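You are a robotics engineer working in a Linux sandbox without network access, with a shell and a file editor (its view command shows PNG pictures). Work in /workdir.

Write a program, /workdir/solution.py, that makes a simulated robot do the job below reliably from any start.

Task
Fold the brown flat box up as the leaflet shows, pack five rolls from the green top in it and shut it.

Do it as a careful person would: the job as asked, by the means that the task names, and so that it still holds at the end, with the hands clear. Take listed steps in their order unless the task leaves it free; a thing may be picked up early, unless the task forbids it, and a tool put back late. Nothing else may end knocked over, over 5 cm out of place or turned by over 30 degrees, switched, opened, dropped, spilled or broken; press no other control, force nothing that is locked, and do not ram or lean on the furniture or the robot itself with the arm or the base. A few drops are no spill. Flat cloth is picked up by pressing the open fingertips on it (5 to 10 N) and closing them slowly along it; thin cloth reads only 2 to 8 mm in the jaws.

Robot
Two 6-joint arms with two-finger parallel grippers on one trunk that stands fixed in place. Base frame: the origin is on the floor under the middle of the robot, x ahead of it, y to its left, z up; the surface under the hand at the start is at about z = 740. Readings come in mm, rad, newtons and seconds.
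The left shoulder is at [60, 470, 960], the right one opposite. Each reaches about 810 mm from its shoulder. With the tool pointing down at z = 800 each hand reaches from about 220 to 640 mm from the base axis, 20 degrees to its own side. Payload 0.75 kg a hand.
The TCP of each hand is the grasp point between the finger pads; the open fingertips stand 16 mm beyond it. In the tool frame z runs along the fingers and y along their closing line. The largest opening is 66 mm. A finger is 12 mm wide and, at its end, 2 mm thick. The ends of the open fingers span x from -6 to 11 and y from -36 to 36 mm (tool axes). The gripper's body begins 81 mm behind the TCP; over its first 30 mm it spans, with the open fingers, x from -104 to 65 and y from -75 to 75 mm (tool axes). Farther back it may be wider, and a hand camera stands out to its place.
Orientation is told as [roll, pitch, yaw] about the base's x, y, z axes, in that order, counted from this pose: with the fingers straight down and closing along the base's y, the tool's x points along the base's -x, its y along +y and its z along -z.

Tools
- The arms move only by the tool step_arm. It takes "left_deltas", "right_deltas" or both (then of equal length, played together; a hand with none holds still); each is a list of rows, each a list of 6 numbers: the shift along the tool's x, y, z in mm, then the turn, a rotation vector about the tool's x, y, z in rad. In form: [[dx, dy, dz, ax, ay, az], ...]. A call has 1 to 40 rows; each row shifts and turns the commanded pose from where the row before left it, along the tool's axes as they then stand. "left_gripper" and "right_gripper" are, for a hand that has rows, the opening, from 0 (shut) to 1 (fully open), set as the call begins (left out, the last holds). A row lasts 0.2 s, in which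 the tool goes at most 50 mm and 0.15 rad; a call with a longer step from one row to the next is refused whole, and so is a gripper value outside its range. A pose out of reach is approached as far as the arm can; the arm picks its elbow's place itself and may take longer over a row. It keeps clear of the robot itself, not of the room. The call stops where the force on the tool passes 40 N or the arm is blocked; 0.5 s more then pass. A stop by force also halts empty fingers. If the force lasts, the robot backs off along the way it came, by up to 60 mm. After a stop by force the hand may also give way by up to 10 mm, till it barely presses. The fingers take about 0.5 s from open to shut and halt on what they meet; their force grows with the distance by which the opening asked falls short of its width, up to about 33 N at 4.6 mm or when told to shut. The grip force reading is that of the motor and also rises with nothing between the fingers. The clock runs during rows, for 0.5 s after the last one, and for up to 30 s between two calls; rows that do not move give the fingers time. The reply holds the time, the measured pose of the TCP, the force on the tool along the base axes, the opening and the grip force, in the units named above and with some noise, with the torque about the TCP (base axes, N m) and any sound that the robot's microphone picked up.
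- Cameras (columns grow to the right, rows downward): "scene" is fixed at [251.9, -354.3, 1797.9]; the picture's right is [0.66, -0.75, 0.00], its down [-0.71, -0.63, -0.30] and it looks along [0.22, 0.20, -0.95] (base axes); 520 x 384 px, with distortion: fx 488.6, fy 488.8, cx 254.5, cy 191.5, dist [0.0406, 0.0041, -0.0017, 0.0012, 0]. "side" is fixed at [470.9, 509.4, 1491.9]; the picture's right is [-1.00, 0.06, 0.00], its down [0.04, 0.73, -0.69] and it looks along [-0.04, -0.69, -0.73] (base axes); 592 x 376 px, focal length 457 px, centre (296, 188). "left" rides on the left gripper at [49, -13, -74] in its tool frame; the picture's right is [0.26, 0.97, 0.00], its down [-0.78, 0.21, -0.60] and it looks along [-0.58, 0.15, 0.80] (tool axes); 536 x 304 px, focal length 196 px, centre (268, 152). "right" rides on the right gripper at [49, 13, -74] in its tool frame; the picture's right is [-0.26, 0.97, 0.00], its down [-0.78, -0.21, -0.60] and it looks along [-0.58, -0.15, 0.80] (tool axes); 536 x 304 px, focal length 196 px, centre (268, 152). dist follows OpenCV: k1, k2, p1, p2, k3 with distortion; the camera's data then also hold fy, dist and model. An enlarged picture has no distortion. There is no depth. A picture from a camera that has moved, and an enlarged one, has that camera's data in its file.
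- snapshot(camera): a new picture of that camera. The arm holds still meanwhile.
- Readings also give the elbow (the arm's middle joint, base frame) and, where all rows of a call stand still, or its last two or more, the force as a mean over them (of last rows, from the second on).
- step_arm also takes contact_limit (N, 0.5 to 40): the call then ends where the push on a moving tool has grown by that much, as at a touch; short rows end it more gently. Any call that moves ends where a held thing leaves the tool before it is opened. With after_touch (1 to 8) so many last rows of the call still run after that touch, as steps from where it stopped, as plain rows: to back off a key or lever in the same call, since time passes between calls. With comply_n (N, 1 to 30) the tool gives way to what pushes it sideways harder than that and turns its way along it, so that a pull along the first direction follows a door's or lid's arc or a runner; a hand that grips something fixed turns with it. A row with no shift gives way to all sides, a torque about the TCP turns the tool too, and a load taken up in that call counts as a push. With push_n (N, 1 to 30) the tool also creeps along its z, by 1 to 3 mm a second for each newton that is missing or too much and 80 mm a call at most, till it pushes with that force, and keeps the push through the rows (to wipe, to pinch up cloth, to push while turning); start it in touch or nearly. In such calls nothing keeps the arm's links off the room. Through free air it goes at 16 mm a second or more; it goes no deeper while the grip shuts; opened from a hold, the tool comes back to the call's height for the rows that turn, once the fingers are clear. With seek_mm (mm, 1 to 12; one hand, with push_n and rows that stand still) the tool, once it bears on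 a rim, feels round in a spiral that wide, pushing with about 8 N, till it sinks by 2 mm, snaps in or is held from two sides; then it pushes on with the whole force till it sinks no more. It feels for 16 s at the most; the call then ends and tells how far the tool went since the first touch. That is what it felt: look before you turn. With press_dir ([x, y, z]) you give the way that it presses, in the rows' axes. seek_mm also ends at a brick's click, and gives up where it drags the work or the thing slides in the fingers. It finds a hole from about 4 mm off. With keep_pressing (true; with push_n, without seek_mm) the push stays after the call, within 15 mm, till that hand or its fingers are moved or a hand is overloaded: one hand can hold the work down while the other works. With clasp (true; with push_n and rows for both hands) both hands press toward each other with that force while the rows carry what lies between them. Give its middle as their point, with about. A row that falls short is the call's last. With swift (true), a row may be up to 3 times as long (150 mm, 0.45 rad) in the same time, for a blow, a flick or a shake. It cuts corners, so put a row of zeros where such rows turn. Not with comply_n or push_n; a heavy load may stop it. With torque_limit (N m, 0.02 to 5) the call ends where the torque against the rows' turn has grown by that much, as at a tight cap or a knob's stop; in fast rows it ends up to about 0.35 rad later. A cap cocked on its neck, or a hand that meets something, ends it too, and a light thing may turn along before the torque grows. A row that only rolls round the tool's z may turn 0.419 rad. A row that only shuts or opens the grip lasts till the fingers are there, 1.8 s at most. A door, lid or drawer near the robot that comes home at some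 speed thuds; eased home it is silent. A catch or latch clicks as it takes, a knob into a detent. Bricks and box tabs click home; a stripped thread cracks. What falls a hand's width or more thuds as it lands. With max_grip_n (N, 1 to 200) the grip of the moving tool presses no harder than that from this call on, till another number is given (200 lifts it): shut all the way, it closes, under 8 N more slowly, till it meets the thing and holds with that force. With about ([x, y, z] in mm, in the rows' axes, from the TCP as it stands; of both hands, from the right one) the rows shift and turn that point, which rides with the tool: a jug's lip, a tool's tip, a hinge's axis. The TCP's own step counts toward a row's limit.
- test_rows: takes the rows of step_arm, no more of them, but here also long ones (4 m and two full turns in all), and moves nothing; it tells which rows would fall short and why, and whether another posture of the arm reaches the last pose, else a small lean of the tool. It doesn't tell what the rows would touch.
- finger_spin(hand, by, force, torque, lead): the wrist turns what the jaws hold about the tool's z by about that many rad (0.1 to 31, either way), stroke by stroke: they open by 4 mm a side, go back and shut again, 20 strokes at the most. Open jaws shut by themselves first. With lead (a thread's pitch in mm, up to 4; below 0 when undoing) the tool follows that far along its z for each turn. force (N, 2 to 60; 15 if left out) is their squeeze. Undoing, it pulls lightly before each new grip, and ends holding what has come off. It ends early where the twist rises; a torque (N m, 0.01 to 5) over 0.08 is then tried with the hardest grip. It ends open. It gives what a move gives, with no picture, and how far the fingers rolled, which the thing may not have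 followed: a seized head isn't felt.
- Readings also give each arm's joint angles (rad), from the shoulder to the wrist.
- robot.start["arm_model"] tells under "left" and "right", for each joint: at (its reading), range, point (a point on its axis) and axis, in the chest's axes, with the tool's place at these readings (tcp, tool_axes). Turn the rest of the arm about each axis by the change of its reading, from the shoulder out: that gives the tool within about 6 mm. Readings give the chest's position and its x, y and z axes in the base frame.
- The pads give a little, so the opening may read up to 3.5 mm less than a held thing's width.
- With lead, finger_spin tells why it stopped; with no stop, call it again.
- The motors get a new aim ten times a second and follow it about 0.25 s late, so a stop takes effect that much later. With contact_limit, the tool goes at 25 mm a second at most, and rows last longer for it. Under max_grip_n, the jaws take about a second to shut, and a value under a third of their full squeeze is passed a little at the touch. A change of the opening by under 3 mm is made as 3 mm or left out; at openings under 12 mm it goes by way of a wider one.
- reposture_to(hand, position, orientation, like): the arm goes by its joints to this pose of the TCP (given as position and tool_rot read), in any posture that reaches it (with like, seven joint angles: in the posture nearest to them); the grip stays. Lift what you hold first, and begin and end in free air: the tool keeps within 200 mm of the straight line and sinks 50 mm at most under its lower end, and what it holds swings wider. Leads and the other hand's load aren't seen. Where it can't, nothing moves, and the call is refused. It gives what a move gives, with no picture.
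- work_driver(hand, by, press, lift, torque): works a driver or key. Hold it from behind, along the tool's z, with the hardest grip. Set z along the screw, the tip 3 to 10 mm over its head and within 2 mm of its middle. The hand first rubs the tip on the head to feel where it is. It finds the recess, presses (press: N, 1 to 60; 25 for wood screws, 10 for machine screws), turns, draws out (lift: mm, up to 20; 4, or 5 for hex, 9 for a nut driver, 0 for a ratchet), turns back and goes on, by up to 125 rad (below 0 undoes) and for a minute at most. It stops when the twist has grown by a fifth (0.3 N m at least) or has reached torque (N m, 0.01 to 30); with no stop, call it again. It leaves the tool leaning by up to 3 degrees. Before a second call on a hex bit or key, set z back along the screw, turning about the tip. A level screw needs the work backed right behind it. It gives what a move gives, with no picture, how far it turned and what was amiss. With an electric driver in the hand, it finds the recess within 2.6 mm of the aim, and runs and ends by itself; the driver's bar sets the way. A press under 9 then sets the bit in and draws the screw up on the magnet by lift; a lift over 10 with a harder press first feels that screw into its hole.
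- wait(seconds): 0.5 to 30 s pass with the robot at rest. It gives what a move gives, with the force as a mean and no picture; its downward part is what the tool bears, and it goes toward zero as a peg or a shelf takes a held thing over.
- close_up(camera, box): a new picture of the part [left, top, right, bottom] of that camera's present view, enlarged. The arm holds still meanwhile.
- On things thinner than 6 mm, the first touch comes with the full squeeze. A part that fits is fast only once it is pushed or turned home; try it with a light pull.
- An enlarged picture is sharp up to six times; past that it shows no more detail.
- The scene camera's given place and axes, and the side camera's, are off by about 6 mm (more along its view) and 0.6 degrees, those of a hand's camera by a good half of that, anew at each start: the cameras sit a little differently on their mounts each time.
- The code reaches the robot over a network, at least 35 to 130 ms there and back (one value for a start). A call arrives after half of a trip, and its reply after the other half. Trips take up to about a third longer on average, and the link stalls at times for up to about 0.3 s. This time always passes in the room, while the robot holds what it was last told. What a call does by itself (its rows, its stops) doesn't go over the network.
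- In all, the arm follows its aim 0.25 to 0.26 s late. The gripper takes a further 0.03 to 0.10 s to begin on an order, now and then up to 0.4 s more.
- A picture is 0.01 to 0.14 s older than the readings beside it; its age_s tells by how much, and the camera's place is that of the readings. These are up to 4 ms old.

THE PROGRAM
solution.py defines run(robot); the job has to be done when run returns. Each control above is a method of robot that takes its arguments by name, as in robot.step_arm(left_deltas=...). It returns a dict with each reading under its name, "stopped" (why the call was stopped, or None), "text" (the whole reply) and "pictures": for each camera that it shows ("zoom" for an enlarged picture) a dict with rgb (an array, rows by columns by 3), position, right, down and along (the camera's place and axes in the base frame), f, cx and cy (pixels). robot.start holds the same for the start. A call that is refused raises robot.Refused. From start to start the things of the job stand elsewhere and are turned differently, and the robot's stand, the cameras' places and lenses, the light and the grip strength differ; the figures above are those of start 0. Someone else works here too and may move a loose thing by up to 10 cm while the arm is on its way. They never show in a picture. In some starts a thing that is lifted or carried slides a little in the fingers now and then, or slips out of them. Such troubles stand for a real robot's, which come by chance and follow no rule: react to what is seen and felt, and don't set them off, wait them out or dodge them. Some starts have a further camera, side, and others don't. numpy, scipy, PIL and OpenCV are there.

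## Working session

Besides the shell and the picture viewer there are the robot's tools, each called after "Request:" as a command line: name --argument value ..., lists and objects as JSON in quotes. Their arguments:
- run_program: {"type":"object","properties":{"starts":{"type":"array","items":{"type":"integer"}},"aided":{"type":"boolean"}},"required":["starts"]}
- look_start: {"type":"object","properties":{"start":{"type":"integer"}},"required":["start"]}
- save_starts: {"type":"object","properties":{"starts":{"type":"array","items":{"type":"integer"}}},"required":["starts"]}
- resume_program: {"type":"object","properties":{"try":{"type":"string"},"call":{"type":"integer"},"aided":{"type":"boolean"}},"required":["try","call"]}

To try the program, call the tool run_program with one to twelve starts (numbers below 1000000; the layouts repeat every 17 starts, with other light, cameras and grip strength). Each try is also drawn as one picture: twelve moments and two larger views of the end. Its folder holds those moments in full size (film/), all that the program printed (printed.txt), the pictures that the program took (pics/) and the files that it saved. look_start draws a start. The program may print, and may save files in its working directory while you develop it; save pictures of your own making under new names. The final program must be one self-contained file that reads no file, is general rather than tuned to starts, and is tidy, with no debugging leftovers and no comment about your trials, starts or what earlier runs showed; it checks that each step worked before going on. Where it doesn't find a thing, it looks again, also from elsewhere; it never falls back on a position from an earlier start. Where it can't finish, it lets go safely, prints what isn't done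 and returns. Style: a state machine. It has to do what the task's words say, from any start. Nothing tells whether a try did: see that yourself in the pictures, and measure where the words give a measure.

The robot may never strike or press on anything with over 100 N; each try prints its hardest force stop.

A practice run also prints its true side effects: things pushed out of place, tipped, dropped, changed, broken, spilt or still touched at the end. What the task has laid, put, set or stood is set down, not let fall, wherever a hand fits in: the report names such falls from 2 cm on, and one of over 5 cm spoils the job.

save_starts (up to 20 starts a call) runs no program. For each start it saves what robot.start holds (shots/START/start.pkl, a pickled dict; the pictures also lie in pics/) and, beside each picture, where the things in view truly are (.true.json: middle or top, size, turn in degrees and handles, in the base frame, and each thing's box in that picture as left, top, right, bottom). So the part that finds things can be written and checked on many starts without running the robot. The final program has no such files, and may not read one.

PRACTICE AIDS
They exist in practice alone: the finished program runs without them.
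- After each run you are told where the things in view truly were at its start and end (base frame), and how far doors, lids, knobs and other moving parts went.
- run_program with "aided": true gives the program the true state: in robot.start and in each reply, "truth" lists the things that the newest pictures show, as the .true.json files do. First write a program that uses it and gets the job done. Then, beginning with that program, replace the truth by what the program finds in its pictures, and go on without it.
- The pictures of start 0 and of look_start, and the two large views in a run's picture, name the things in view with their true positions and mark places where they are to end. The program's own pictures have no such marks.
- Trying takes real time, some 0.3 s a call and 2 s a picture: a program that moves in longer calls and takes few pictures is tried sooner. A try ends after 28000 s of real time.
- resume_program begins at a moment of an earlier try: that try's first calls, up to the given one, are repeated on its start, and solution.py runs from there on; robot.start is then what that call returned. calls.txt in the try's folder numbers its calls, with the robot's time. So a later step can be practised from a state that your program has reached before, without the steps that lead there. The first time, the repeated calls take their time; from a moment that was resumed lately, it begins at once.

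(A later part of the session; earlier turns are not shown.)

```bash
cd /workdir; cat src/6_job.py
```

```text
# ------------------------------------------------------------------------------------------------------------- job

PARKED = {"left": frame(DOWN, (300, 430, 1000)), "right": frame(DOWN, (300, -600, 1000))}
SIDES_PLACE = on_table(420, -255)
FOLDING_PLACE = on_table(395, -85)
ROLL_AREA = (210, -240), (750, 390)
LOOKOUTS = (500, 230), (360, 200), (220, 240), (430, 30), (270, 70), (400, -130)
ROLL_SEATS = ((48, -43), (-48, -43), (48, 37), (-48, 37), (0, -3))
EARS = {end: [f"{side} {end} ear" for side in ("near", "far")] for end in ("back", "front")}
EAR_SWEEP = 168
LOCKING_HOLD, ABOVE_SLOTS = -57, 22
OVER_ROLLS, OVER_WALLS, BEFORE_BOX = 27, 62, 145
LID_FLAPS = {"near wing": (93, 165), "far wing": (93, 165), "tuck": (55, 125)}
LOCKED = {**front_folds(90, 180), "near side": 89, "far side": 89, "near front ear": 90, "far front ear": 90}
OPEN_FRONTS = [front_folds(front, lip) for front in range(0, 67, 6) for lip in range(0, 73, 8)]
OPEN_FRONTS += [{"front": front, "rim": rim, "inner": inner}
                for front in range(30, 67, 6) for rim in (20, 36, 50) for inner in (44, 56, 68)]
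FRONT_OPTIONS = OPEN_FRONTS + [front_folds(90, 180)]
LOCK_OPTIONS = [{**LOCKED, **option, "near side": 76, "far side": 76} for option in OPEN_FRONTS] + [LOCKED]
LIP_OPTIONS = [{"rim": rim, "inner": inner} for rim in range(30, 81, 10) for inner in range(10, 81, 10)]
LID_GUESSES = [{"back": back, "lid": lid} for back, lid in ((0, 0), (24, 0), (45, 15), (52, 47), (88, 90))]
LID_OPTIONS = [{"back": back, "lid": lid} for back in range(0, 91, 6) for lid in range(0, 97, 6)]


def options_for(name):
    return [{name: fold} for fold in range(0, 101, 3)]


class Job:
    """The state machine. Each state does one step, checks it and gives the next state."""

    def __init__(self, robot):
        self.robot, self.world = robot, World()
        self.left, self.right = (Hand(name, robot, self.world) for name in ("left", "right"))
        self.left.other, self.right.other = self.right, self.left
        self.scene = View("scene", robot.start["pictures"]["scene"])
        self.rolls, self.green, self.packed, self.creased = [], None, [], set()
        self.pinning, self.packing_place = None, None

    # ---- looking

    def park(self, *hands):
        for hand in hands or (self.left, self.right):
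            if apart(hand.goal, PARKED[hand.name])[0] > 20:
                hand.travel(PARKED[hand.name], OPEN, above=230)

    def scene_view(self, points=None):
        """A picture from the scene camera, enlarged to the part that holds the points if there are any."""
        if points is None:
            picture = self.robot.snapshot(camera="scene")["pictures"]["scene"]
        else:
            self.scene.pose = self.world.camera(self.scene)
            at = self.scene.project(points)
            part = np.clip([*at.min(0), *at.max(0)], 0, [*self.scene.size] * 2)
            picture = self.robot.close_up(camera="scene", box=[int(v) for v in part])["pictures"]["zoom"]
        view = View("scene", picture, self.scene.cast)
        view.pose = self.world.camera(view)
        return view

    def box_view(self):
        return self.scene_view(apply(self.world.box(), level_grid((-190, -360), (191, 221), 20, 40).reshape(-1, 3)))

    def locate(self, yaws, guesses=({},)):
        """Finds the box anywhere in the scene camera's picture, with the best of some guesses at its folds."""
        self.park()
        view = self.scene_view()
        near = self.world.x[:2] if self.world.x[:2].any() else vec(450, -200)
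        found = [(*find_box(view, {**self.world.folds(), **guess}, near, yaws), guess) for guess in guesses]
        place, quality, guess = max(found, key=lambda entry: entry[1])
        if quality < 0.3:
            raise Setback("the box is not in the picture")
        for index, (value, sigma) in enumerate(zip(place, (20, 20, 0.06))):
            self.world.reset(index, value, sigma)
        self.world.expect(guess, 8)
        self.world.see(view)

    def observe(self, hand, options=(), slack=4.0, earlier=()):
        """Looks at the box with a hand's camera, if need be from farther back. It may have slid by about `slack`."""
        for again in (False, True):
            if again:
                hand.move([hand.goal @ shift(0, 0, -55)], step=20)
            view = hand.look()
            for mm, reach in ((slack, 12), (10, 40)):
                self.world.loosen(mm, mm / 4)
                if self.world.see(view, options, reach, earlier):
                    hand.cast = view.cast if hand.cast is None else hand.cast
                    return view
        raise Setback("the box does not look as expected")

    def look_from(self, hand, pose, options=(), slack=4.0, above=110, earlier=()):
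        pose = within_reach(hand.name, pose)
        if pose is None:
            raise Setback("the box is out of reach")
        hand.travel(pose, OPEN, above)
        return self.observe(hand, options, slack, earlier)

    def calibrate(self, hand, centre, views):
        """Looks at the box in several postures, which tells how far off the arm's joints read."""
        for offset, toward, tilt, spin in views:
            tip = apply(self.world.box(), centre) + offset
            back = unit((SHOULDER[hand.name] - tip) * (1, 1, 0))
            while spare_reach(hand.name, pointing(tip, toward, tilt, spin)) < 20:
                tip = tip + 10 * back
            self.look_from(hand, pointing(tip, toward, tilt, spin), slack=0.3)

    def views_of_top(self, points):
        """Pictures of the top: the scene camera's, then the left hand's from one place after another."""
        self.park()
        yield self.scene_view(points)
        for x, y in LOOKOUTS:
            self.left.travel(within_reach("left", pointing(vec(x, y, TABLE_Z + 220))), OPEN)
            yield self.left.look()

    def list_rolls(self):
        """Finds the rolls on the green top and maps where the top is free."""
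        grid, wanted = level_grid(*ROLL_AREA, 5, TABLE_Z), ROLLS - len(self.packed)
        self.rolls, green = [], np.zeros(grid.shape[:2], bool)
        for view in self.views_of_top(grid[::10, ::10].reshape(-1, 3)):
            if len(self.rolls) < wanted:
                self.rolls += [roll for roll in find_rolls(view, *ROLL_AREA) if not self.in_box(roll)
                               and all(np.linalg.norm(roll - other) > 45 for other in self.rolls)]
            card, seen = view.from_above(view.card, grid)
            green |= (card < -0.3) & seen
            if view.name != "scene" and len(self.rolls) >= wanted:
                break
        for roll in self.rolls:
            green |= np.linalg.norm(grid[..., :2] - roll, axis=2) < ROLL_RADIUS + 14
        green = cv2.morphologyEx(green.astype(np.uint8), cv2.MORPH_CLOSE, np.ones((3, 3), np.uint8))
        margin = 5 * cv2.distanceTransform(green, cv2.DIST_L2, 5)
        self.green = [grid[margin > least][:, :2] for least in (ROLL_RADIUS + 10, ROLL_RADIUS - 2)]

    def rolls_in_box(self):
        view = self.look_from(self.left, self.world.box() @ pointing(vec(-40, 85, 125), -70, 5))
        middle = self.world.x[:2]
        return [roll for roll in find_rolls(view, middle - 110, middle + 110, TABLE_Z + CARD, 1.0)
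                if self.in_box(roll)]

    def box_is_at(self, place, mm, degrees):
        return np.less(apart(self.world.box(), place), (mm, degrees)).all()

    def in_box(self, point):
        return is_in(self.world.box(), point)

    # ---- holding and shifting the box

    def stand_by(self, hand):
        """Takes a hand to its own side of the box, out of the other one's way."""
        end = -1 if hand is self.right else 1
        hand.travel(self.world.box() @ pointing(vec(0, 200 * end, 110), -90 * end, 20))

    def pin(self, hand):
        """Holds the base down with a hand's open fingertips, leaning away from the other hand."""
        if self.pinning is hand:
            return
        self.unpin()
        end = -1 if hand is self.right else 1

        def pose(height):
            return self.world.box() @ pointing(vec(0, 68 * end, height + 2.3), -90 * end, 28, 180)

        self.stand_by(hand.other)
        hand.travel(pose(90), 46, settle=1, tolerance=3)
        hand.move([pose(10)], step=25, settle=1)
        self.pinning = hand
        hand.send(hand.plan([pose(2)], 4, 0.1) + hand.plan([pose(1)], 0.3, 0.1, 22))

    def unpin(self):
        hand, self.pinning = self.pinning, None
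        if hand:
            start = hand.goal
            hand.send(hand.plan([up(5) @ start], 2, 0.1) + hand.plan([up(95) @ start], 30, 0.1))

    def drag_blank(self):
        """Shifts and turns the flat blank, with the fingertips pressed on it, until its near side lies handy."""
        hand = self.right
        for _ in range(4):
            turned = on_table(*self.world.x[:2], np.clip(self.world.x[2], -0.15, 0.5))
            least_x = apply(turned, np.vstack(list(CORNERS.values())))[:, 0].min()
            by = max(266 - apply(turned, vec(-160, 0, 0))[0], min(200 - least_x, 0))
            askew = apart(turned, self.world.box())[1] > 9
            if -30 < by < 10 and not askew:
                return

            def pose(height, k=0.0):
                held = pointing(vec(0, -230 if askew else -40, height))
                return between(self.world.box(), shift(by, 0, 0) @ turned, k) @ held

            self.look_from(hand, pose(70))
            hand.move([pose(10)], step=20)
            hand.send(hand.plan([pose(2)], 4, 0.1) + hand.plan([pose(1)], 0.5, 0.1, 10)
                      + hand.plan([pose(1, k) for k in (0.3, 0.6, 1)], 12, 0.05, 10)
                      + hand.plan([pose(5, 1)], 2, 0.1) + hand.plan([pose(70, 1)], 30, 0.1))
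            self.locate(self.world.x[2] + np.radians(np.arange(-60, 61, 4)))

    def bring(self, goal, mm=14, degrees=4):
        """Slides the box by its near side wall until it stands at the goal."""
        hand = self.right
        for _ in range(3):
            if self.box_is_at(goal, mm, degrees):
                return
            self.unpin()
            self.park(self.left)
            across, fold = Across(hand, "near side"), max(self.world.fold("near side"), 84)

            def pose(width, lift=0.0):
                return up(lift) @ across.middle(36 * xz(fold) - HALF * EZ, fold - 90, width)

            hand.travel(pose(40, 45), 40)
            self.observe(hand)
            hand.move([pose(40)], step=15, settle=1)
            hand.push([pose(2)], 0)
            start = self.world.box()
            path = [between(start, goal, k) @ inverse(start) @ pose(2, 1.5) for k in np.linspace(0, 1, 6)]
            hand.push(path + [up(-1.5) @ path[-1]], step=20, twist=0.06)
            self.world.moved_to(goal)
            hand.set_width(40, rows=1)
            hand.move([pose(40, 70)])
            self.observe(hand, slack=8)
        raise Setback("the box does not come to its place")

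    def hold_front(self, along, lean, height):
        """Takes the locked front wall in the left hand's jaws."""
        hand = self.left
        across = Across(hand, "front", along, lean)
        hand.travel(across.middle(vec(-3.5, 0, 75), 0, 36), 36)
        self.observe(hand)
        hand.move([across.middle(vec(-3.5, 0, height), 0, 36)], step=15, settle=1)
        hand.set_width(0)
        if not 5 < hand.width < 14:
            raise Setback("the front wall is not in the jaws")

    def let_front_go(self):
        self.left.push([self.left.goal] * 2, 34, FULL_GRIP)
        self.left.move([up(65) @ self.left.goal])

    # ---- folding

    def measure_flap(self, across, name):
        """Gives a flap's fold, seen from high up outside its crease and from inside."""
        views = []
        for out, height, back, slack in ((10 if name == "tuck" else 50, 190, 50, 12), (-55, 110, 60, 0.5)):
            pose = across.middle(vec(out, 0, height), 0, OPEN) @ shift(back, 0, 0)
            views.append(self.look_from(across.hand, pose, options_for(name), slack, earlier=views))
        return self.world.fold(name)

    def fold_flap(self, name, enough, last):
        """Folds a flap over with the right hand, pass by pass, until it stays up by itself."""
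        hand, reached, outer = self.right, 0.0, 0.0
        for _ in range(10):
            across = Across(hand, name, FLAP_ALONG[name])
            if self.measure_flap(across, name) >= enough - (6 if reached > last - 5 else 0) and name in self.creased:
                return
            work = FlapPass(across, name, outer)
            hand.move([work.over(70), work.over()], work.width)
            self.observe(hand, slack=0.5)
            work = FlapPass(across, name, outer)
            work.land()
            self.creased.add(name)
            reached = work.fold(last)
            outer = np.clip(outer + (-0.25 if work.slid else 0.4), -0.5, 1.2)
            self.world.expect({name: max(rest_after(reached), work.start)}, 10)
            self.world.expect({part: max(self.world.fold(part), 0) for part in carried_by([name]) - {name}}, 1.5)
        raise Setback(f"the {name} does not stay up")

    def sweep_ear(self, hand, name):
        """Turns an ear in, far past its place. The finger pushes low, so that the side wall doesn't give instead."""
        def pose(fold):
            return ear_pose(hand, name, fold)

        astride = ear_pose(hand, name, 0, OPEN, 32)
        hand.travel(up(65) @ astride, OPEN)
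        self.observe(hand, slack=1)
        hand.move([up(10) @ ear_pose(hand, name, 0, OPEN, 32)], step=20, settle=1, tolerance=2)
        hand.push([ear_pose(hand, name, 0, gap=6)], 20, step=4, settle=1)
        for folds in np.split(np.linspace(0, EAR_SWEEP, 18), 6):
            hand.push([pose(fold) for fold in folds], step=6)
        hand.push([pose(EAR_SWEEP + 6)], step=8)
        hand.push([pose(fold) for fold in np.linspace(EAR_SWEEP, 75, 6)] + [up(75) @ pose(75)], step=15)
        self.world.expect({name: 85, PANELS[name][0]: 72}, 6)

    def turn_ears_in(self, hand, end):
        self.bring(FOLDING_PLACE, 20, 6)
        self.pin(hand.other)
        for name in EARS[end]:
            for _ in range(3):
                if self.world.fold(name) > 72:
                    break
                self.sweep_ear(hand, name)
                self.look_from(hand, self.world.box() @ ear_view(name), options_for(name))
            else:
                raise Setback(f"the {name} does not stay in")

    def look_at_front(self):
        """Gives the folds of the front wall and of its lip, the rim with the inner wall."""
        across = Across(self.left, "front")
        self.look_from(self.left, across.outer(vec(75, 0, 120), -5) @ shift(45, 0, 0), FRONT_OPTIONS)
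        return max(self.world.fold("front"), 0), max(self.world.fold("rim") + self.world.fold("inner"), 0)

    def lift_front(self, front, lip):
        """Goes under the raised lip and carries the front wall upright."""
        hand = self.left
        across = Across(hand, "front")

        def outer(point):
< truncated lines 305-586 >
...ve([up(70) @ pose])
        if not held:
            raise Setback("the roll has slipped from the jaws")

    def shift_roll(self, hand, index, allowed, cost):
        """Carries a roll low over the top to the best of the allowed spots that is free."""
        others = self.rolls[:index] + self.rolls[index + 1:]
        spots = [spot for area in self.green for spot in sorted(filter(allowed, area), key=cost)
                 if all(np.linalg.norm(spot - other) > 63 for other in others)]
        self.rolls[index] = self.carry(hand, self.rolls[index], spots, others)

    @staticmethod
    def is_aside(point, margin=0):
        return (point - margin > (270, 165)).all() and np.linalg.norm(point - SHOULDER["left"][:2]) + margin < 650

    def put_aside(self, index):
        """Brings a roll on the top to the left, off the place where the box is folded and near the left hand."""
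        left, right = (np.linalg.norm(self.rolls[index] - SHOULDER[name][:2]) for name in ("left", "right"))
        hand = self.right if left > max(right, 680) else self.left
        self.park(hand.other)
        if min(left, right) > 700:
            self.shift_roll(hand, index, lambda spot: np.linalg.norm(spot - SHOULDER[hand.name][:2]) < 665,
                            lambda spot: np.linalg.norm(spot - self.rolls[index]))
        if hand is self.right:
            self.shift_roll(hand, index, lambda spot: spot[0] > 330, lambda spot: np.linalg.norm(spot - (380, -10)))
            self.park(hand)
        self.shift_roll(self.left, index, lambda spot: self.is_aside(spot, 12),
                        lambda spot: 5 * abs(spot[1] - 210) + spot[0])

    # ---- states

    def survey(self):
        self.locate(np.radians(np.arange(-180, 180, 4)))
        self.calibrate(self.right, vec(0, -70, 0), (((-60, -50, 115), 80, 0, 0), ((-20, 70, 95), 110, 20, -90),
                                                    ((-100, 40, 95), -140, 18, -130)))
        self.park(self.right)
        self.calibrate(self.left, vec(0, 150, 0), (((-20, 90, 115), -80, 20, 0), ((-90, 70, 95), -60, 15, -45),
                                                   ((20, 70, 90), -70, 35, 50)))
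        return "clear"

    def clear(self):
        for _ in range(3):
            self.list_rolls()
            if len(self.rolls) < ROLLS:
                raise Setback(f"only {len(self.rolls)} rolls are to be seen")
            if all(self.is_aside(roll) for roll in self.rolls):
                return "near_side"
            for index in sorted(range(len(self.rolls)), key=lambda i: -self.rolls[i][1]):
                if not self.is_aside(self.rolls[index]):
                    self.put_aside(index)
        raise Setback("the rolls do not stay aside")

    def near_side(self):
        self.park(self.left)
        if self.world.fold("near side") < 30:
            self.drag_blank()
        self.fold_flap("near side", 78, 148)
        return "far_side"

    def far_side(self):
        self.bring(SIDES_PLACE)
        self.fold_flap("far side", 78, 148)
        return "lip"

    def lip(self):
        self.bring(SIDES_PLACE, 35, 12)
        self.fold_flap("rim", 20, 64)
        return "back_ears"

    def back_ears(self):
        self.turn_ears_in(self.right, "back")
        return "front_ears"

    def front_ears(self):
        self.turn_ears_in(self.left, "front")
        return "front_wall"

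    def front_wall(self):
        self.bring(FOLDING_PLACE, 30, 10)
        if not self.pinning:
            self.stand_by(self.right)
        for _ in range(4):
            front, lip = self.look_at_front()
            if lip > 150:
                self.unpin()
                self.right.travel(self.world.box() @ pointing(vec(88, -60, 110), 90, 24, 180))
                self.hold_front(LOCKING_HOLD, -22, ABOVE_SLOTS)
                return "lock"
            if front > 26:
                return "lip_over"
            self.pin(self.right)
            self.lift_front(front, max(lip, 15))
        raise Setback("the front wall does not stay up")

    def lip_over(self):
        self.roll_lip_over()
        self.push_lip_down()
        return "lock"

    def lock(self):
        if self.clicks < 2:
            self.press_tabs_home()
        self.let_front_go()
        front, lip = self.look_at_front()
        if front < 84 or lip < 150 or self.clicks < 2:
            raise Setback("the front wall has not locked")
        self.world.expect(LOCKED, 1)
        self.press_rim_level()
        return "lid_flaps"

    def lid_flaps(self):
        self.park(self.left)
        for name, (enough, last) in LID_FLAPS.items():
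            if self.world.fold(name) < enough - 6 or name not in self.creased:
                self.bring(on_table(418, -110), 60 if name != "near wing" or self.world.x[0] > 408 else 8, 10)
                self.fold_flap(name, enough, last)
        return "to_rolls"

    def to_rolls(self):
        if self.packing_place is None:
            self.packing_place = on_table(395, min([60] + [roll[1] - 148 for roll in self.rolls]))
        if self.box_is_at(self.packing_place, 40, 12):
            return "back_wall"
        if self.world.x[1] < -60:
            self.bring(FOLDING_PLACE, 50, 10)
            self.stand_by(self.right)
        near_trunk = apply(self.world.box(), vec(0, 82, 0))[0] < 360
        self.hold_front(*((25, 0) if near_trunk else (-40, -22)), 30)
        start, held = self.world.box(), self.left.goal
        self.left.push([up(1) @ between(start, self.packing_place, k) @ inverse(start) @ held for k in (0.3, 0.6, 1)],
                       step=15, settle=1)
        self.world.moved_to(self.packing_place)
        self.let_front_go()
        self.observe(self.left)
        if not self.box_is_at(self.packing_place, 30, 10):
            raise Setback("the box does not come to the rolls")
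        return "back_wall"

    def back_wall(self):
        view = self.look_at_lid()
        if self.world.fold("back") < 15:
            blocking = [name for name in EARS["back"]
                        if self.world.see(view, options_for(name), 6) and self.world.fold(name) < 79]
            self.hold_front(0, 0, 14)
            for name in blocking:
                self.sweep_ear(self.right, name)
                self.world.expect(LOCKED, 1)
            self.crease_back()
            self.let_front_go()
            self.look_at_lid()
        if self.world.fold("back") < 15:
            raise Setback("the lid does not stay off the top")
        self.park(self.right)
        return "pack"

    def crease_back(self):
        """Tips the empty box forward, goes under the lid and raises it once, so that it stays off the top."""
        left, right = self.left, self.right
        across, box, held = Across(right, "back"), self.world.box(), left.goal
        right.travel(across.inner(vec(250, 0, 40), -45, 20), 20, above=150)

        def tipped(angle):
            return box @ about(vec(0, 83, 0), turn_deg(-EX, angle)) @ inverse(box) @ held

        left.push([tipped(angle) for angle in (5, 10, 17)], twist=0.06)
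        right.push([paddle(across, back, lid, width=20) for back, lid in ((14, 0), (20, 2), (25, 4))], step=16)
        left.push([tipped(angle) for angle in (12, 6, 0)], twist=0.06, press=3)
        rise = (33, 7), (42, 9), (52, 11), (62, 12), (72, 12), (80, 12)
        right.push([paddle(across, back, lid, width=20) for back, lid in rise], step=14)
        right.push([paddle(across, back, lid, width=20) for back, lid in rise[-2::-1] + ((22, 3), (12, 0))]
                   + [across.inner(vec(260, 0, 45), -45, 20)], step=20)
        self.world.expect({"back": 24, "lid": 0}, 8)

    def look_at_lid(self):
        pose = self.world.box() @ pointing(vec(-150, -170, 200), 20, 5)
        return self.look_from(self.right, pose, LID_OPTIONS, above=200)

    def pack(self):
        for _ in range(2 * ROLLS):
            inside = self.rolls_in_box()
            seats = {seat: apply(self.world.box(), vec(*seat, 0))[:2] for seat in ROLL_SEATS}
            self.packed = [seat for seat in self.packed
                           if any(np.linalg.norm(seats[seat] - roll) < 14 for roll in inside)]
            if len(self.packed) == ROLLS:
                return "shut"
            strays = [roll for roll in inside if all(np.linalg.norm(seats[seat] - roll) >= 14 for seat in self.packed)]
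            if not (strays or self.rolls):
                self.list_rolls()
            if not (strays or self.rolls):
                raise Setback("a roll is missing")
            seat = next(seat for seat in ROLL_SEATS if seat not in self.packed)
            for roll in strays or self.rolls:
                others = [other for other in inside + self.rolls if other is not roll]
                if self.plan_carry(self.left, roll, [seats[seat]], others):
                    break
            else:
                if not strays:
                    self.put_aside(0)
                    continue
            self.rolls = [other for other in self.rolls if other is not roll]
            self.carry(self.left, roll, [seats[seat]], others)
            self.packed.append(seat)
        raise Setback("the rolls do not stay in their places")

    def shut(self):
        self.look_at_lid()
        back, lid = self.world.fold("back"), self.world.fold("lid")
        if back + lid > 174:
            return "check"
        if lid < 25 and not self.box_is_at(self.packing_place, 45, 15):
            return "to_rolls"
        front, behind = Across(self.left, "front"), Across(self.right, "back")
        self.look_from(self.left, poke(front, 125, 80, -35))
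        self.left.move([poke(front, 100, 42), poke(front, 83, 42)], 0, step=12, settle=1)
        self.right.travel(behind.inner(vec(260, 0, 45), -45, 20), 20, above=200)
        if lid < 25:
            self.swing_lid_up(behind, back + 0.7 * lid - 9)
        else:
            self.push_back_wall_up(behind, back, lid)
        for rise in (36, 32, 28):
            reached = self.lower_lid(behind, rise)
        if reached > 33:
            raise Setback("the lid's wings do not go in")
        self.tuck_in(front, behind, reached)
        for rise in (7, 3):
            self.lower_lid(behind, rise)
        off = paddle(behind, 90, 84, 48)
        self.right.send(self.right.plan([off], 1, 0.1) + self.right.plan([off @ shift(0, 0, -70)], 20, 0.1))
        self.world.expect({"back": 88, "lid": 90, "tuck": 88, "near wing": 88, "far wing": 88,
                           "near back ear": 90, "far back ear": 90}, 2)
        return "check"

    def check(self):
        hand = self.left

        def pose(height):
            return self.world.box() @ pointing(vec(0, 55, height), 0, 0, 90)

        self.park(self.right)
        for least in (-9, 3, 6):
            self.look_from(hand, self.world.box() @ pointing(vec(-30, 150, 110), -70, 10), LID_OPTIONS)
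            gap = 180 - self.world.fold("back") - self.world.fold("lid")
            if gap > 14:
                break
            if gap < least:
                self.park()
                return "done"
            hand.travel(pose(100), 50)
            hand.move([pose(90)], step=10, settle=1)
            hand.push([pose(60), pose(54)], step=4, press=2 + max(least, 0), settle=2)
            hand.send(hand.plan([pose(60)], 2, 0.1) + hand.plan([pose(110)], 25, 0.1))
        raise Setback("the lid does not stay shut")

    def let_go(self):
        """Sets down what is carried, opens both hands and lifts them clear."""
        self.pinning = None
        for hand in (self.left, self.right):
            hand.drop_plans()
            back, hand.taken_at = hand.taken_at, None
            if back is not None and hand.width > 46:
                hand.travel(up(30) @ back, above=90)
                self.set_down(hand, back)
            elif hand.pose[2, 3] < TABLE_Z + 130:
                hand.set_width(min(max(hand.width + 12, 30), OPEN), grip=FULL_GRIP)
                hand.move([hand.pose @ shift(0, 0, -75)], step=15)

    def recover(self, unsure):
        """Lets go, finds the box again and measures the folds that were being worked on."""
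        self.let_go()
        guesses = LID_GUESSES if LID_OPTIONS in unsure else [{}]
        self.locate(self.world.x[2] + np.radians(np.arange(-45, 46, 3)), guesses)
        if unsure:
            view = self.box_view()
            for options in unsure:
                self.world.see(view, options, reach=24)


Step = collections.namedtuple("Step", "words retry unsure")
STEPS = {
    "survey": Step("finding the box", "survey", []),
    "clear": Step("putting the rolls aside", "clear", []),
    "near_side": Step("folding up the near side", "near_side", [options_for("near side")]),
    "far_side": Step("folding up the far side", "far_side", [options_for("far side")]),
    "lip": Step("creasing the front wall's lip", "lip", [options_for("rim")]),
    "back_ears": Step("turning in the back ears", "back_ears", [options_for(ear) for ear in EARS["back"]]),
    "front_ears": Step("turning in the front ears", "front_ears", [options_for(ear) for ear in EARS["front"]]),
    "front_wall": Step("folding up the front wall", "front_wall", [FRONT_OPTIONS]),
    "lip_over": Step("folding the lip over", "front_wall", [LOCK_OPTIONS]),
    "lock": Step("locking the front wall", "front_wall", [LOCK_OPTIONS]),
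    "lid_flaps": Step("folding the lid's flaps", "lid_flaps", [options_for(flap) for flap in LID_FLAPS]),
    "to_rolls": Step("bringing the box to the rolls", "to_rolls", []),
    "back_wall": Step("creasing the back wall", "to_rolls", [LID_OPTIONS]),
    "pack": Step("packing the rolls", "to_rolls", []),
    "shut": Step("shutting the lid", "shut", [LID_OPTIONS, options_for("tuck")]),
    "check": Step("pressing the lid home", "shut", [LID_OPTIONS, options_for("tuck")]),
}
TRIES = 6
TROUBLES = Setback, ArithmeticError, ValueError, cv2.error


def work_through(job, state):
    """Goes from state to state until the job is done or a step has failed too often; gives the last state."""
    setbacks, failed = collections.Counter(), None
    while state != "done" and max(setbacks.values(), default=0) < TRIES:
        try:
            if failed:
                job.recover(STEPS[failed].unsure)
            failed = None
            state = getattr(job, state)()
        except (*TROUBLES, job.robot.Refused) as trouble:
            failed = failed or state
            print(f"Setback in {STEPS[failed].words}: {trouble}")
            setbacks[failed] += 1
            state = STEPS[failed].retry
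    return state


def run(robot):
    job = Job(robot)
    state = work_through(job, "survey")
    if state == "done":
        print("The box is folded, packed with five rolls and shut.")
        return
    for retreat in (job.let_go, job.park):
        with contextlib.suppress(*TROUBLES, robot.Refused):
            retreat()
    print("Not done:", ", ".join(step.words for step in list(STEPS.values())[list(STEPS).index(state):]))
```

```bash
cd /workdir; sed -n 300,590p src/6_job.py
```

```text
        """Goes under the raised lip and carries the front wall upright."""
        hand = self.left
        across = Across(hand, "front")

        def outer(point):
            return across.outer(point, -35)

        depth = min((lip_point(front, lip, 57.5)[2] - 2) / sin(50), 32)
        path = [lip_point(wall, edge, 57.5) - depth * xz(max(wall + edge, 50))
                for wall, edge in ((front, lip), (front, 35), (front + 5, 50))]
        hand.travel(outer(path[0] + vec(45, 0, 25)), OPEN)
        hand.move([outer(path[0] + vec(20, 0, 1)), outer(path[0] + vec(4, 0, 0))], step=10, settle=1)
        rise = ((10, 45, 20), (20, 42, 14), (35, 38, 14), (50, 36, 14), (65, 36, 14), (80, 36, 14), (94, 36, 14))
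        path += [lip_point(*stage) for stage in rise if stage[0] > front + 5]
        hand.push([outer(point) for point in path], step=5)
        back = lip_point(70, 30, 14), lip_point(50, 25, 14), lip_point(45, 22, 14, 25), lip_point(45, 22, 70, 45)
        hand.push([outer(point) for point in back], step=10)
        self.world.expect(front_folds(40, 24), 10)
        self.world.expect({name: self.world.fold(name) - 5 for name in ("near side", "far side")}, 6)

    def hold_side(self, name, press=0):
        """Takes a side wall in the right hand's jaws and holds it a little past upright."""
        hand, box = self.right, self.world.box()
        hand.travel(side_pose(box, name, 30, 90, 9, 45), 48, above=90)
        hand.move([side_pose(box, name, 30, 90, 9)], step=15, settle=1)
        hand.push([side_pose(box, name, 30, 90, 4)] + [side_pose(box, name, 30, 94)] * 2, 0)
        if press:
            hand.push([side_pose(box, name, 29.5, 94)], step=0.2, press=press)

    def let_side_go(self, name):
        hand, box = self.right, self.world.box()
        hand.push([side_pose(box, name, 30, 92)])
        hand.set_width(30, rows=1)
        hand.move([side_pose(box, name, 30, 90, 0, 50)])

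    def roll_lip_over(self):
        """Pushes the front wall up against the ears, turns its lip inward and sets the sides upright."""
        hand = self.left
        across, lip = Across(hand, "front", -35, -10), self.world.fold("rim") + self.world.fold("inner")

        def pose(point, roll, width):
            return across.inner(point + 3 * xz(roll), roll, width)

        def fold_to(stages, width):
            hand.push([pose(lip_point(wall, edge, 33), roll, width) for wall, edge, roll in stages], width,
                      step=4, settle=1, tolerance=2)

        hand.travel(pose(vec(140, 0, 45), -42, 4), 4, above=150)
        self.unpin()
        self.hold_side("near side", press=7)
        if lip < 60:
            hand.move([pose(vec(122, 0, 22), -42, 4)], step=15, settle=1)
            hand.push([pose(vec(90, 0, 24), -42, 4), pose(lip_point(30, lip, 33), -42, 4)], step=6)
            fold_to(((45, lip, -44), (65, max(lip, 25), -42), (85, max(lip, 30), -36)), 4)
            fold_to(((92, max(lip, 40), -32), (92, 60, -30)), 50)
            fold_to(((92, 82, -28),), 50)
        else:
            hand.move([across.outer(vec(140, 0, 40), -42), across.outer(vec(70, 0, 24), -42)], OPEN, step=15, settle=1)
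            hand.push([across.outer(vec(1, 0, 28), -42)], step=4, settle=1)
            hand.push([across.outer(vec(1, 0, 36), -28, 46)], 46, step=4)
        self.let_side_go("near side")
        self.hold_side("far side")
        self.let_side_go("far side")
        self.world.expect({**LOCKED, **front_folds(90, 82)}, 3)
        self.observe(self.right, LIP_OPTIONS)

    def push_lip_down(self):
        """Leads the inner wall down to the front wall; where its edge jams, the jaws are rolled to lift it."""
        hand = self.left
        across, press = Across(hand, "front", LOCKING_HOLD), 3.0

        def lead(fold, roll, r):
            point = lip_point(90, fold, r) + 3 * xz(roll) * np.clip((150 - fold) / 40, 0, 1)
            top = vec(HALF, 0, WALL) - point
            width = max(top[0] / cos(roll), top @ xz(roll - PAD_SLOPE))
            pose = across.inner(point, roll, width, np.interp(roll, (-20, 0), (-10, -22)))
            hand.push([pose], width if fold < 180 else 0, FULL_GRIP, step=4, twist=0.06, press=press,
                      at=-across.side * width / 2 * (fold < 150))
            return np.clip(press + 0.35 * (hand.pose[2, 3] - pose[2, 3]), -2, 9)

        def squeeze():
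            width = max(hand.width + 6, 16)
            hand.push([across.inner(vec(-3.5 - width / 2, 0, ABOVE_SLOTS), 0, width, -22)], width, twist=0.06,
                      settle=1, tolerance=4)
            hand.set_width(0, rows=3)

        for stage in ((92, -25, 36), (112, -20, 37), (130, -14, 38), (145, -8, 39), (160, -3, 40), (180, 0, 40)):
            press = lead(*stage)
        squeeze()
        for _ in range(2):
            if hand.width > 13:
                for stage in ((154, 6, 50), (160, 14, 52), (180, 14, 52)):
                    press = lead(*stage)
                squeeze()
        if hand.width > 13:
            raise Setback("the inner wall does not come to the front wall")

    def press_tabs_home(self):
        """Presses on the ridge of the two front walls while the left hand works them, until the tabs click."""
        hand = self.right

        def pose(y, z):
            return self.world.box() @ pointing(vec(88, y + 0.6, z + 0.5), 90, 26, 202)

        def on_ridge():
            return hand.pose[2, 3] > pose(80, 51)[2, 3]

        self.world.expect(LOCKED, 0.5)
        self.world.expect({"rim": 70, "inner": 110}, 4)
        for y in (79, 82, 76):
            self.look_from(hand, pose(66, 100), slack=8)
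            hand.move([pose(y, 63)], 0, step=6, settle=3, tolerance=1.5)
            hand.send(hand.plan([pose(y, 57)], 1.5, 0.1) + hand.plan([pose(y, 56)], 0.3, 0.1, 6))
            for z, press in ((55, 15), (54.7, 19), (54.4, 22)):
                if on_ridge() and self.clicks < 2:
                    with contextlib.suppress(Setback):
                        hand.push([pose(y, z)], step=0.15, press=press)
                if on_ridge() and self.clicks < 2:
                    self.work_walls()
            hand.drop_plans()
            hand.move([hand.pose @ shift(0, 0, -back) for back in (2, 4, 60)], step=15)
            if self.clicks >= 2:
                break
        hand.move([pose(20, 115)])

    def work_walls(self):
        """Rolls the jaws that hold the two front walls, which drags the inner one down, and takes a new grip."""
        hand, held = self.left, self.left.goal
        for roll in (6, 12):
            hand.push([about(held[:3, 3], turn_deg(self.world.box()[:3, 0], roll)) @ held], twist=0.03, press=4)
            if self.clicks >= 2:
                return
        hand.push([hand.goal] * 2, 20)
        hand.push([held], twist=0.08)
        hand.set_width(0, rows=3)

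    def press_rim_level(self):
        """The tabs click before they are fully in their slots; a steady press on the rim sends them home."""
        hand = self.right

        def pose(z):
            return self.world.box() @ pointing(vec(0, 76.5, z), 90, 8, 180)

        self.park(self.left)
        self.look_from(hand, pose(110))
        hand.move([pose(70)], 30, step=12, settle=2)
        with contextlib.suppress(Setback):
            hand.send(hand.plan([pose(57)], 3, 0.1) + hand.plan([pose(55.5)], 0.3, 0.1, 10))
            for _ in range(4):
                hand.push([pose(55.5)] * 10, press=np.clip(hand.press + 0.5 * (31 - hand.force), 4, 22))
        hand.send(hand.plan([pose(60)], 2, 0.1) + hand.plan([pose(110)], 25, 0.1))
        self.observe(hand)

    @property
    def clicks(self):
        return self.left.clicks + self.right.clicks

    # ---- lid

    def swing_lid_up(self, across, low):
        """Goes under the open lid and carries it over the upright back wall."""
        hand = self.right
        hand.move([paddle(across, low, 0, width=20)], step=16)
        rise = [stage for stage in ((25, 4), (33, 7), (42, 9), (52, 11), (62, 12), (72, 12), (82, 12), (90, 13))
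                if stage[0] > low + 5]
        hand.push([paddle(across, *stage, width=np.interp(stage[0], (25, 55), (20, OPEN))) for stage in rise], OPEN,
                  step=14)
        for stages in (((22, 122), (29, 100), (35, 76)), ((40, 58), (46, 53))):
            hand.push([paddle(across, 90, lid, at) for lid, at in stages], step=8, settle=1)

    def push_back_wall_up(self, across, back, lid):
        """Sets the back wall upright under a lid that is folded already, and slides one finger up onto the lid."""
        hand = self.right
        path = [across.inner(44 * xz(fold) + 4.5 * EX, -45, 20) for fold in np.linspace(max(back - 20, 36), 91, 6)]
        hand.move([shift(*across.frame[:3, 0] * 50) @ path[0], path[0]], step=25, settle=1)
        hand.push(path, step=5, settle=1)
        hand.push([across.inner(vec(3, 0, WALL + 2), -45, 20)], step=3)
        for at, width in ((8, 20), (22, 35), (36, 50), (50, OPEN)):
            hand.push([paddle(across, 90, lid + 4, at, width)], width, step=5)

    def lower_lid(self, across, rise):
        """Presses the lid down, as hard as its wings need, until it is open by this angle; gives the angle reached."""
        hand, goal, press = self.right, paddle(across, 90, 90 - rise, 48), self.right.press
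        fingertip = TIP - across.side * OPEN / 2 * EY
        for _ in range(4):
            hand.push([goal], step=3, press=press, at=-across.side * OPEN / 2)
            miss = (apply(hand.pose, fingertip) - apply(goal, fingertip)) @ across.frame[:3, :3] @ xz(90 - rise)
            if miss < 1.5 or press >= 18:
                break
            press = min(press + 0.6 * miss, 18)
        return rise + math.degrees(miss / 48)

    def tuck_in(self, front, behind, rise):
        """Holds the tuck flap bent in while the lid comes down, until its end is behind the front wall."""
        hand, tuck = self.left, self.world.fold("tuck")
        hand.move([poke(front, 115, 50), poke(front, 115, 105), poke(front, *tuck_face(rise, tuck, 37, 10))],
                  step=15, settle=1)
        for stages in (((tuck, 37), (80, 35), (100, 33)), ((118, 31),)):
            hand.push([poke(front, *tuck_face(rise, fold, r)) for fold, r in stages], step=6, settle=1)
        if (hand.pose - hand.goal)[:3, 3] @ front.frame[:3, 0] > 4.5:
            raise Setback("the tuck flap catches on the rim")
        for aim, fold, r in ((24, 118, 31), (20, 118, 30), (16, 114, 27), (12, 108, 22)):
            rise = max(self.lower_lid(behind, aim), 12)
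            hand.push([poke(front, *tuck_face(rise, fold, r))], step=4)
        hand.move([poke(front, 100, 68), poke(front, 130, 100)], step=15)

    # ---- rolls

    def plan_carry(self, hand, roll, spots, others):
        """The least tilted poses to take a roll and to put it on the first of the spots within reach, or None."""
        for tilt in range(0, 53, 4):
            take = roll_hold(hand.name, roll, tilt, others, self.world.box())
            for spot in () if take is None else spots:
                put = roll_hold(hand.name, spot, tilt, others, self.world.box())
                if put is not None:
                    return take, put, spot
        return None

    def carry(self, hand, roll, spots, others):
        """Takes a roll, carries it no higher than it must and sets it down on one of the spots; gives that spot."""
        aimed = None
        for _ in range(5):
            plan = self.plan_carry(hand, roll, spots, others)
            if plan is None:
                raise Setback("a roll cannot be carried to its place")
            take, put, spot = plan
            if aimed is not None and np.linalg.norm(roll - aimed) < 20:
                break
            hand.travel(up(42) @ take @ shift(12, 0, -18), OPEN, above=100)
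            seen = find_rolls(hand.look(), roll - 110, roll + 110, floor_at(self.world.box(), roll), 1.0)
            others = [nearest(seen, other, 25) for other in others]
            seen = [found for found in seen if all(np.linalg.norm(found - other) > 25 for other in others)]
            if not seen:
                raise Setback("a roll is not where it was")
            aimed, roll = roll, nearest(seen, roll)
        else:
            raise Setback("a roll does not stay where it is")
        hand.move([up(50) @ take, up(22) @ take], settle=2, tolerance=2.5)
        hand.push([take], step=15)
        if hand.pose[2, 3] > take[2, 3] + 9:
            raise Setback("something is in the fingers' way")
        hand.settle(1, 2.5)
        hand.set_width(0)
        if not 48 < hand.width < 57:
            raise Setback("the roll is not in the jaws")
        high = up(hand.pose[2, 3] - take[2, 3])
        hand.taken_at, put = high @ take, high @ put
        if self.world.fold("front") > 45 and not self.in_box(roll):
            self.pass_side_wall(hand)
        if self.in_box(spot) and not self.in_box(roll):
            self.lift_over_wall(hand, put, spot)
        else:
            hand.travel(up(OVER_ROLLS) @ put, above=OVER_ROLLS + 23, settle=1, tolerance=2)
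        self.set_down(hand, put)
        return spot

    def pass_side_wall(self, hand):
        """Takes a roll that stands beside the box along its wall to the front, clear of the corner."""
        box = self.world.box()
        x, y, _ = apply(inverse(box), hand.goal[:3, 3])
        if y < BEFORE_BOX - 5 and abs(x) > 100:
            way = box[:3, :3] @ vec(math.copysign(8, x), BEFORE_BOX - y, OVER_ROLLS)
            hand.travel(frame(pos=way) @ hand.goal, above=OVER_ROLLS + 23)

    def lift_over_wall(self, hand, put, spot):
        """Brings a roll low up to the box, sees that the box is still there and lifts the roll over the front wall."""
        box = self.world.box()
        local = apply(inverse(box), vec(*spot, 0))

        def pose(y, z):
            return frame(pos=box[:3, :3] @ vec(-0.4 * local[0], y - local[1], z)) @ put

        hand.travel(pose(BEFORE_BOX, OVER_ROLLS), above=OVER_ROLLS + 23)
        view = self.box_view()
        if outline_clash(view, self.world.box_in(view), panel_frames(self.world.folds())) > 0.5:
            raise Setback("the box has been moved")
        over = [pose(140, OVER_WALLS - 8), pose(130, OVER_WALLS), pose(12, OVER_WALLS), pose(12, OVER_ROLLS)]
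        hand.move(over + [up(OVER_ROLLS) @ put], step=40, settle=1, tolerance=2)

    @staticmethod
    def set_down(hand, pose):
        hand.move([up(1) @ pose], step=15, settle=1)
        if hand.pose[2, 3] > pose[2, 3] + 11:
            raise Setback("something is in the roll's way")
        hand.taken_at, held = None, hand.width > 46
        hand.set_width(60, rows=1)
        hand.move([up(70) @ pose])
        if not held:
            raise Setback("the roll has slipped from the jaws")

    def shift_roll(self, hand, index, allowed, cost):
```

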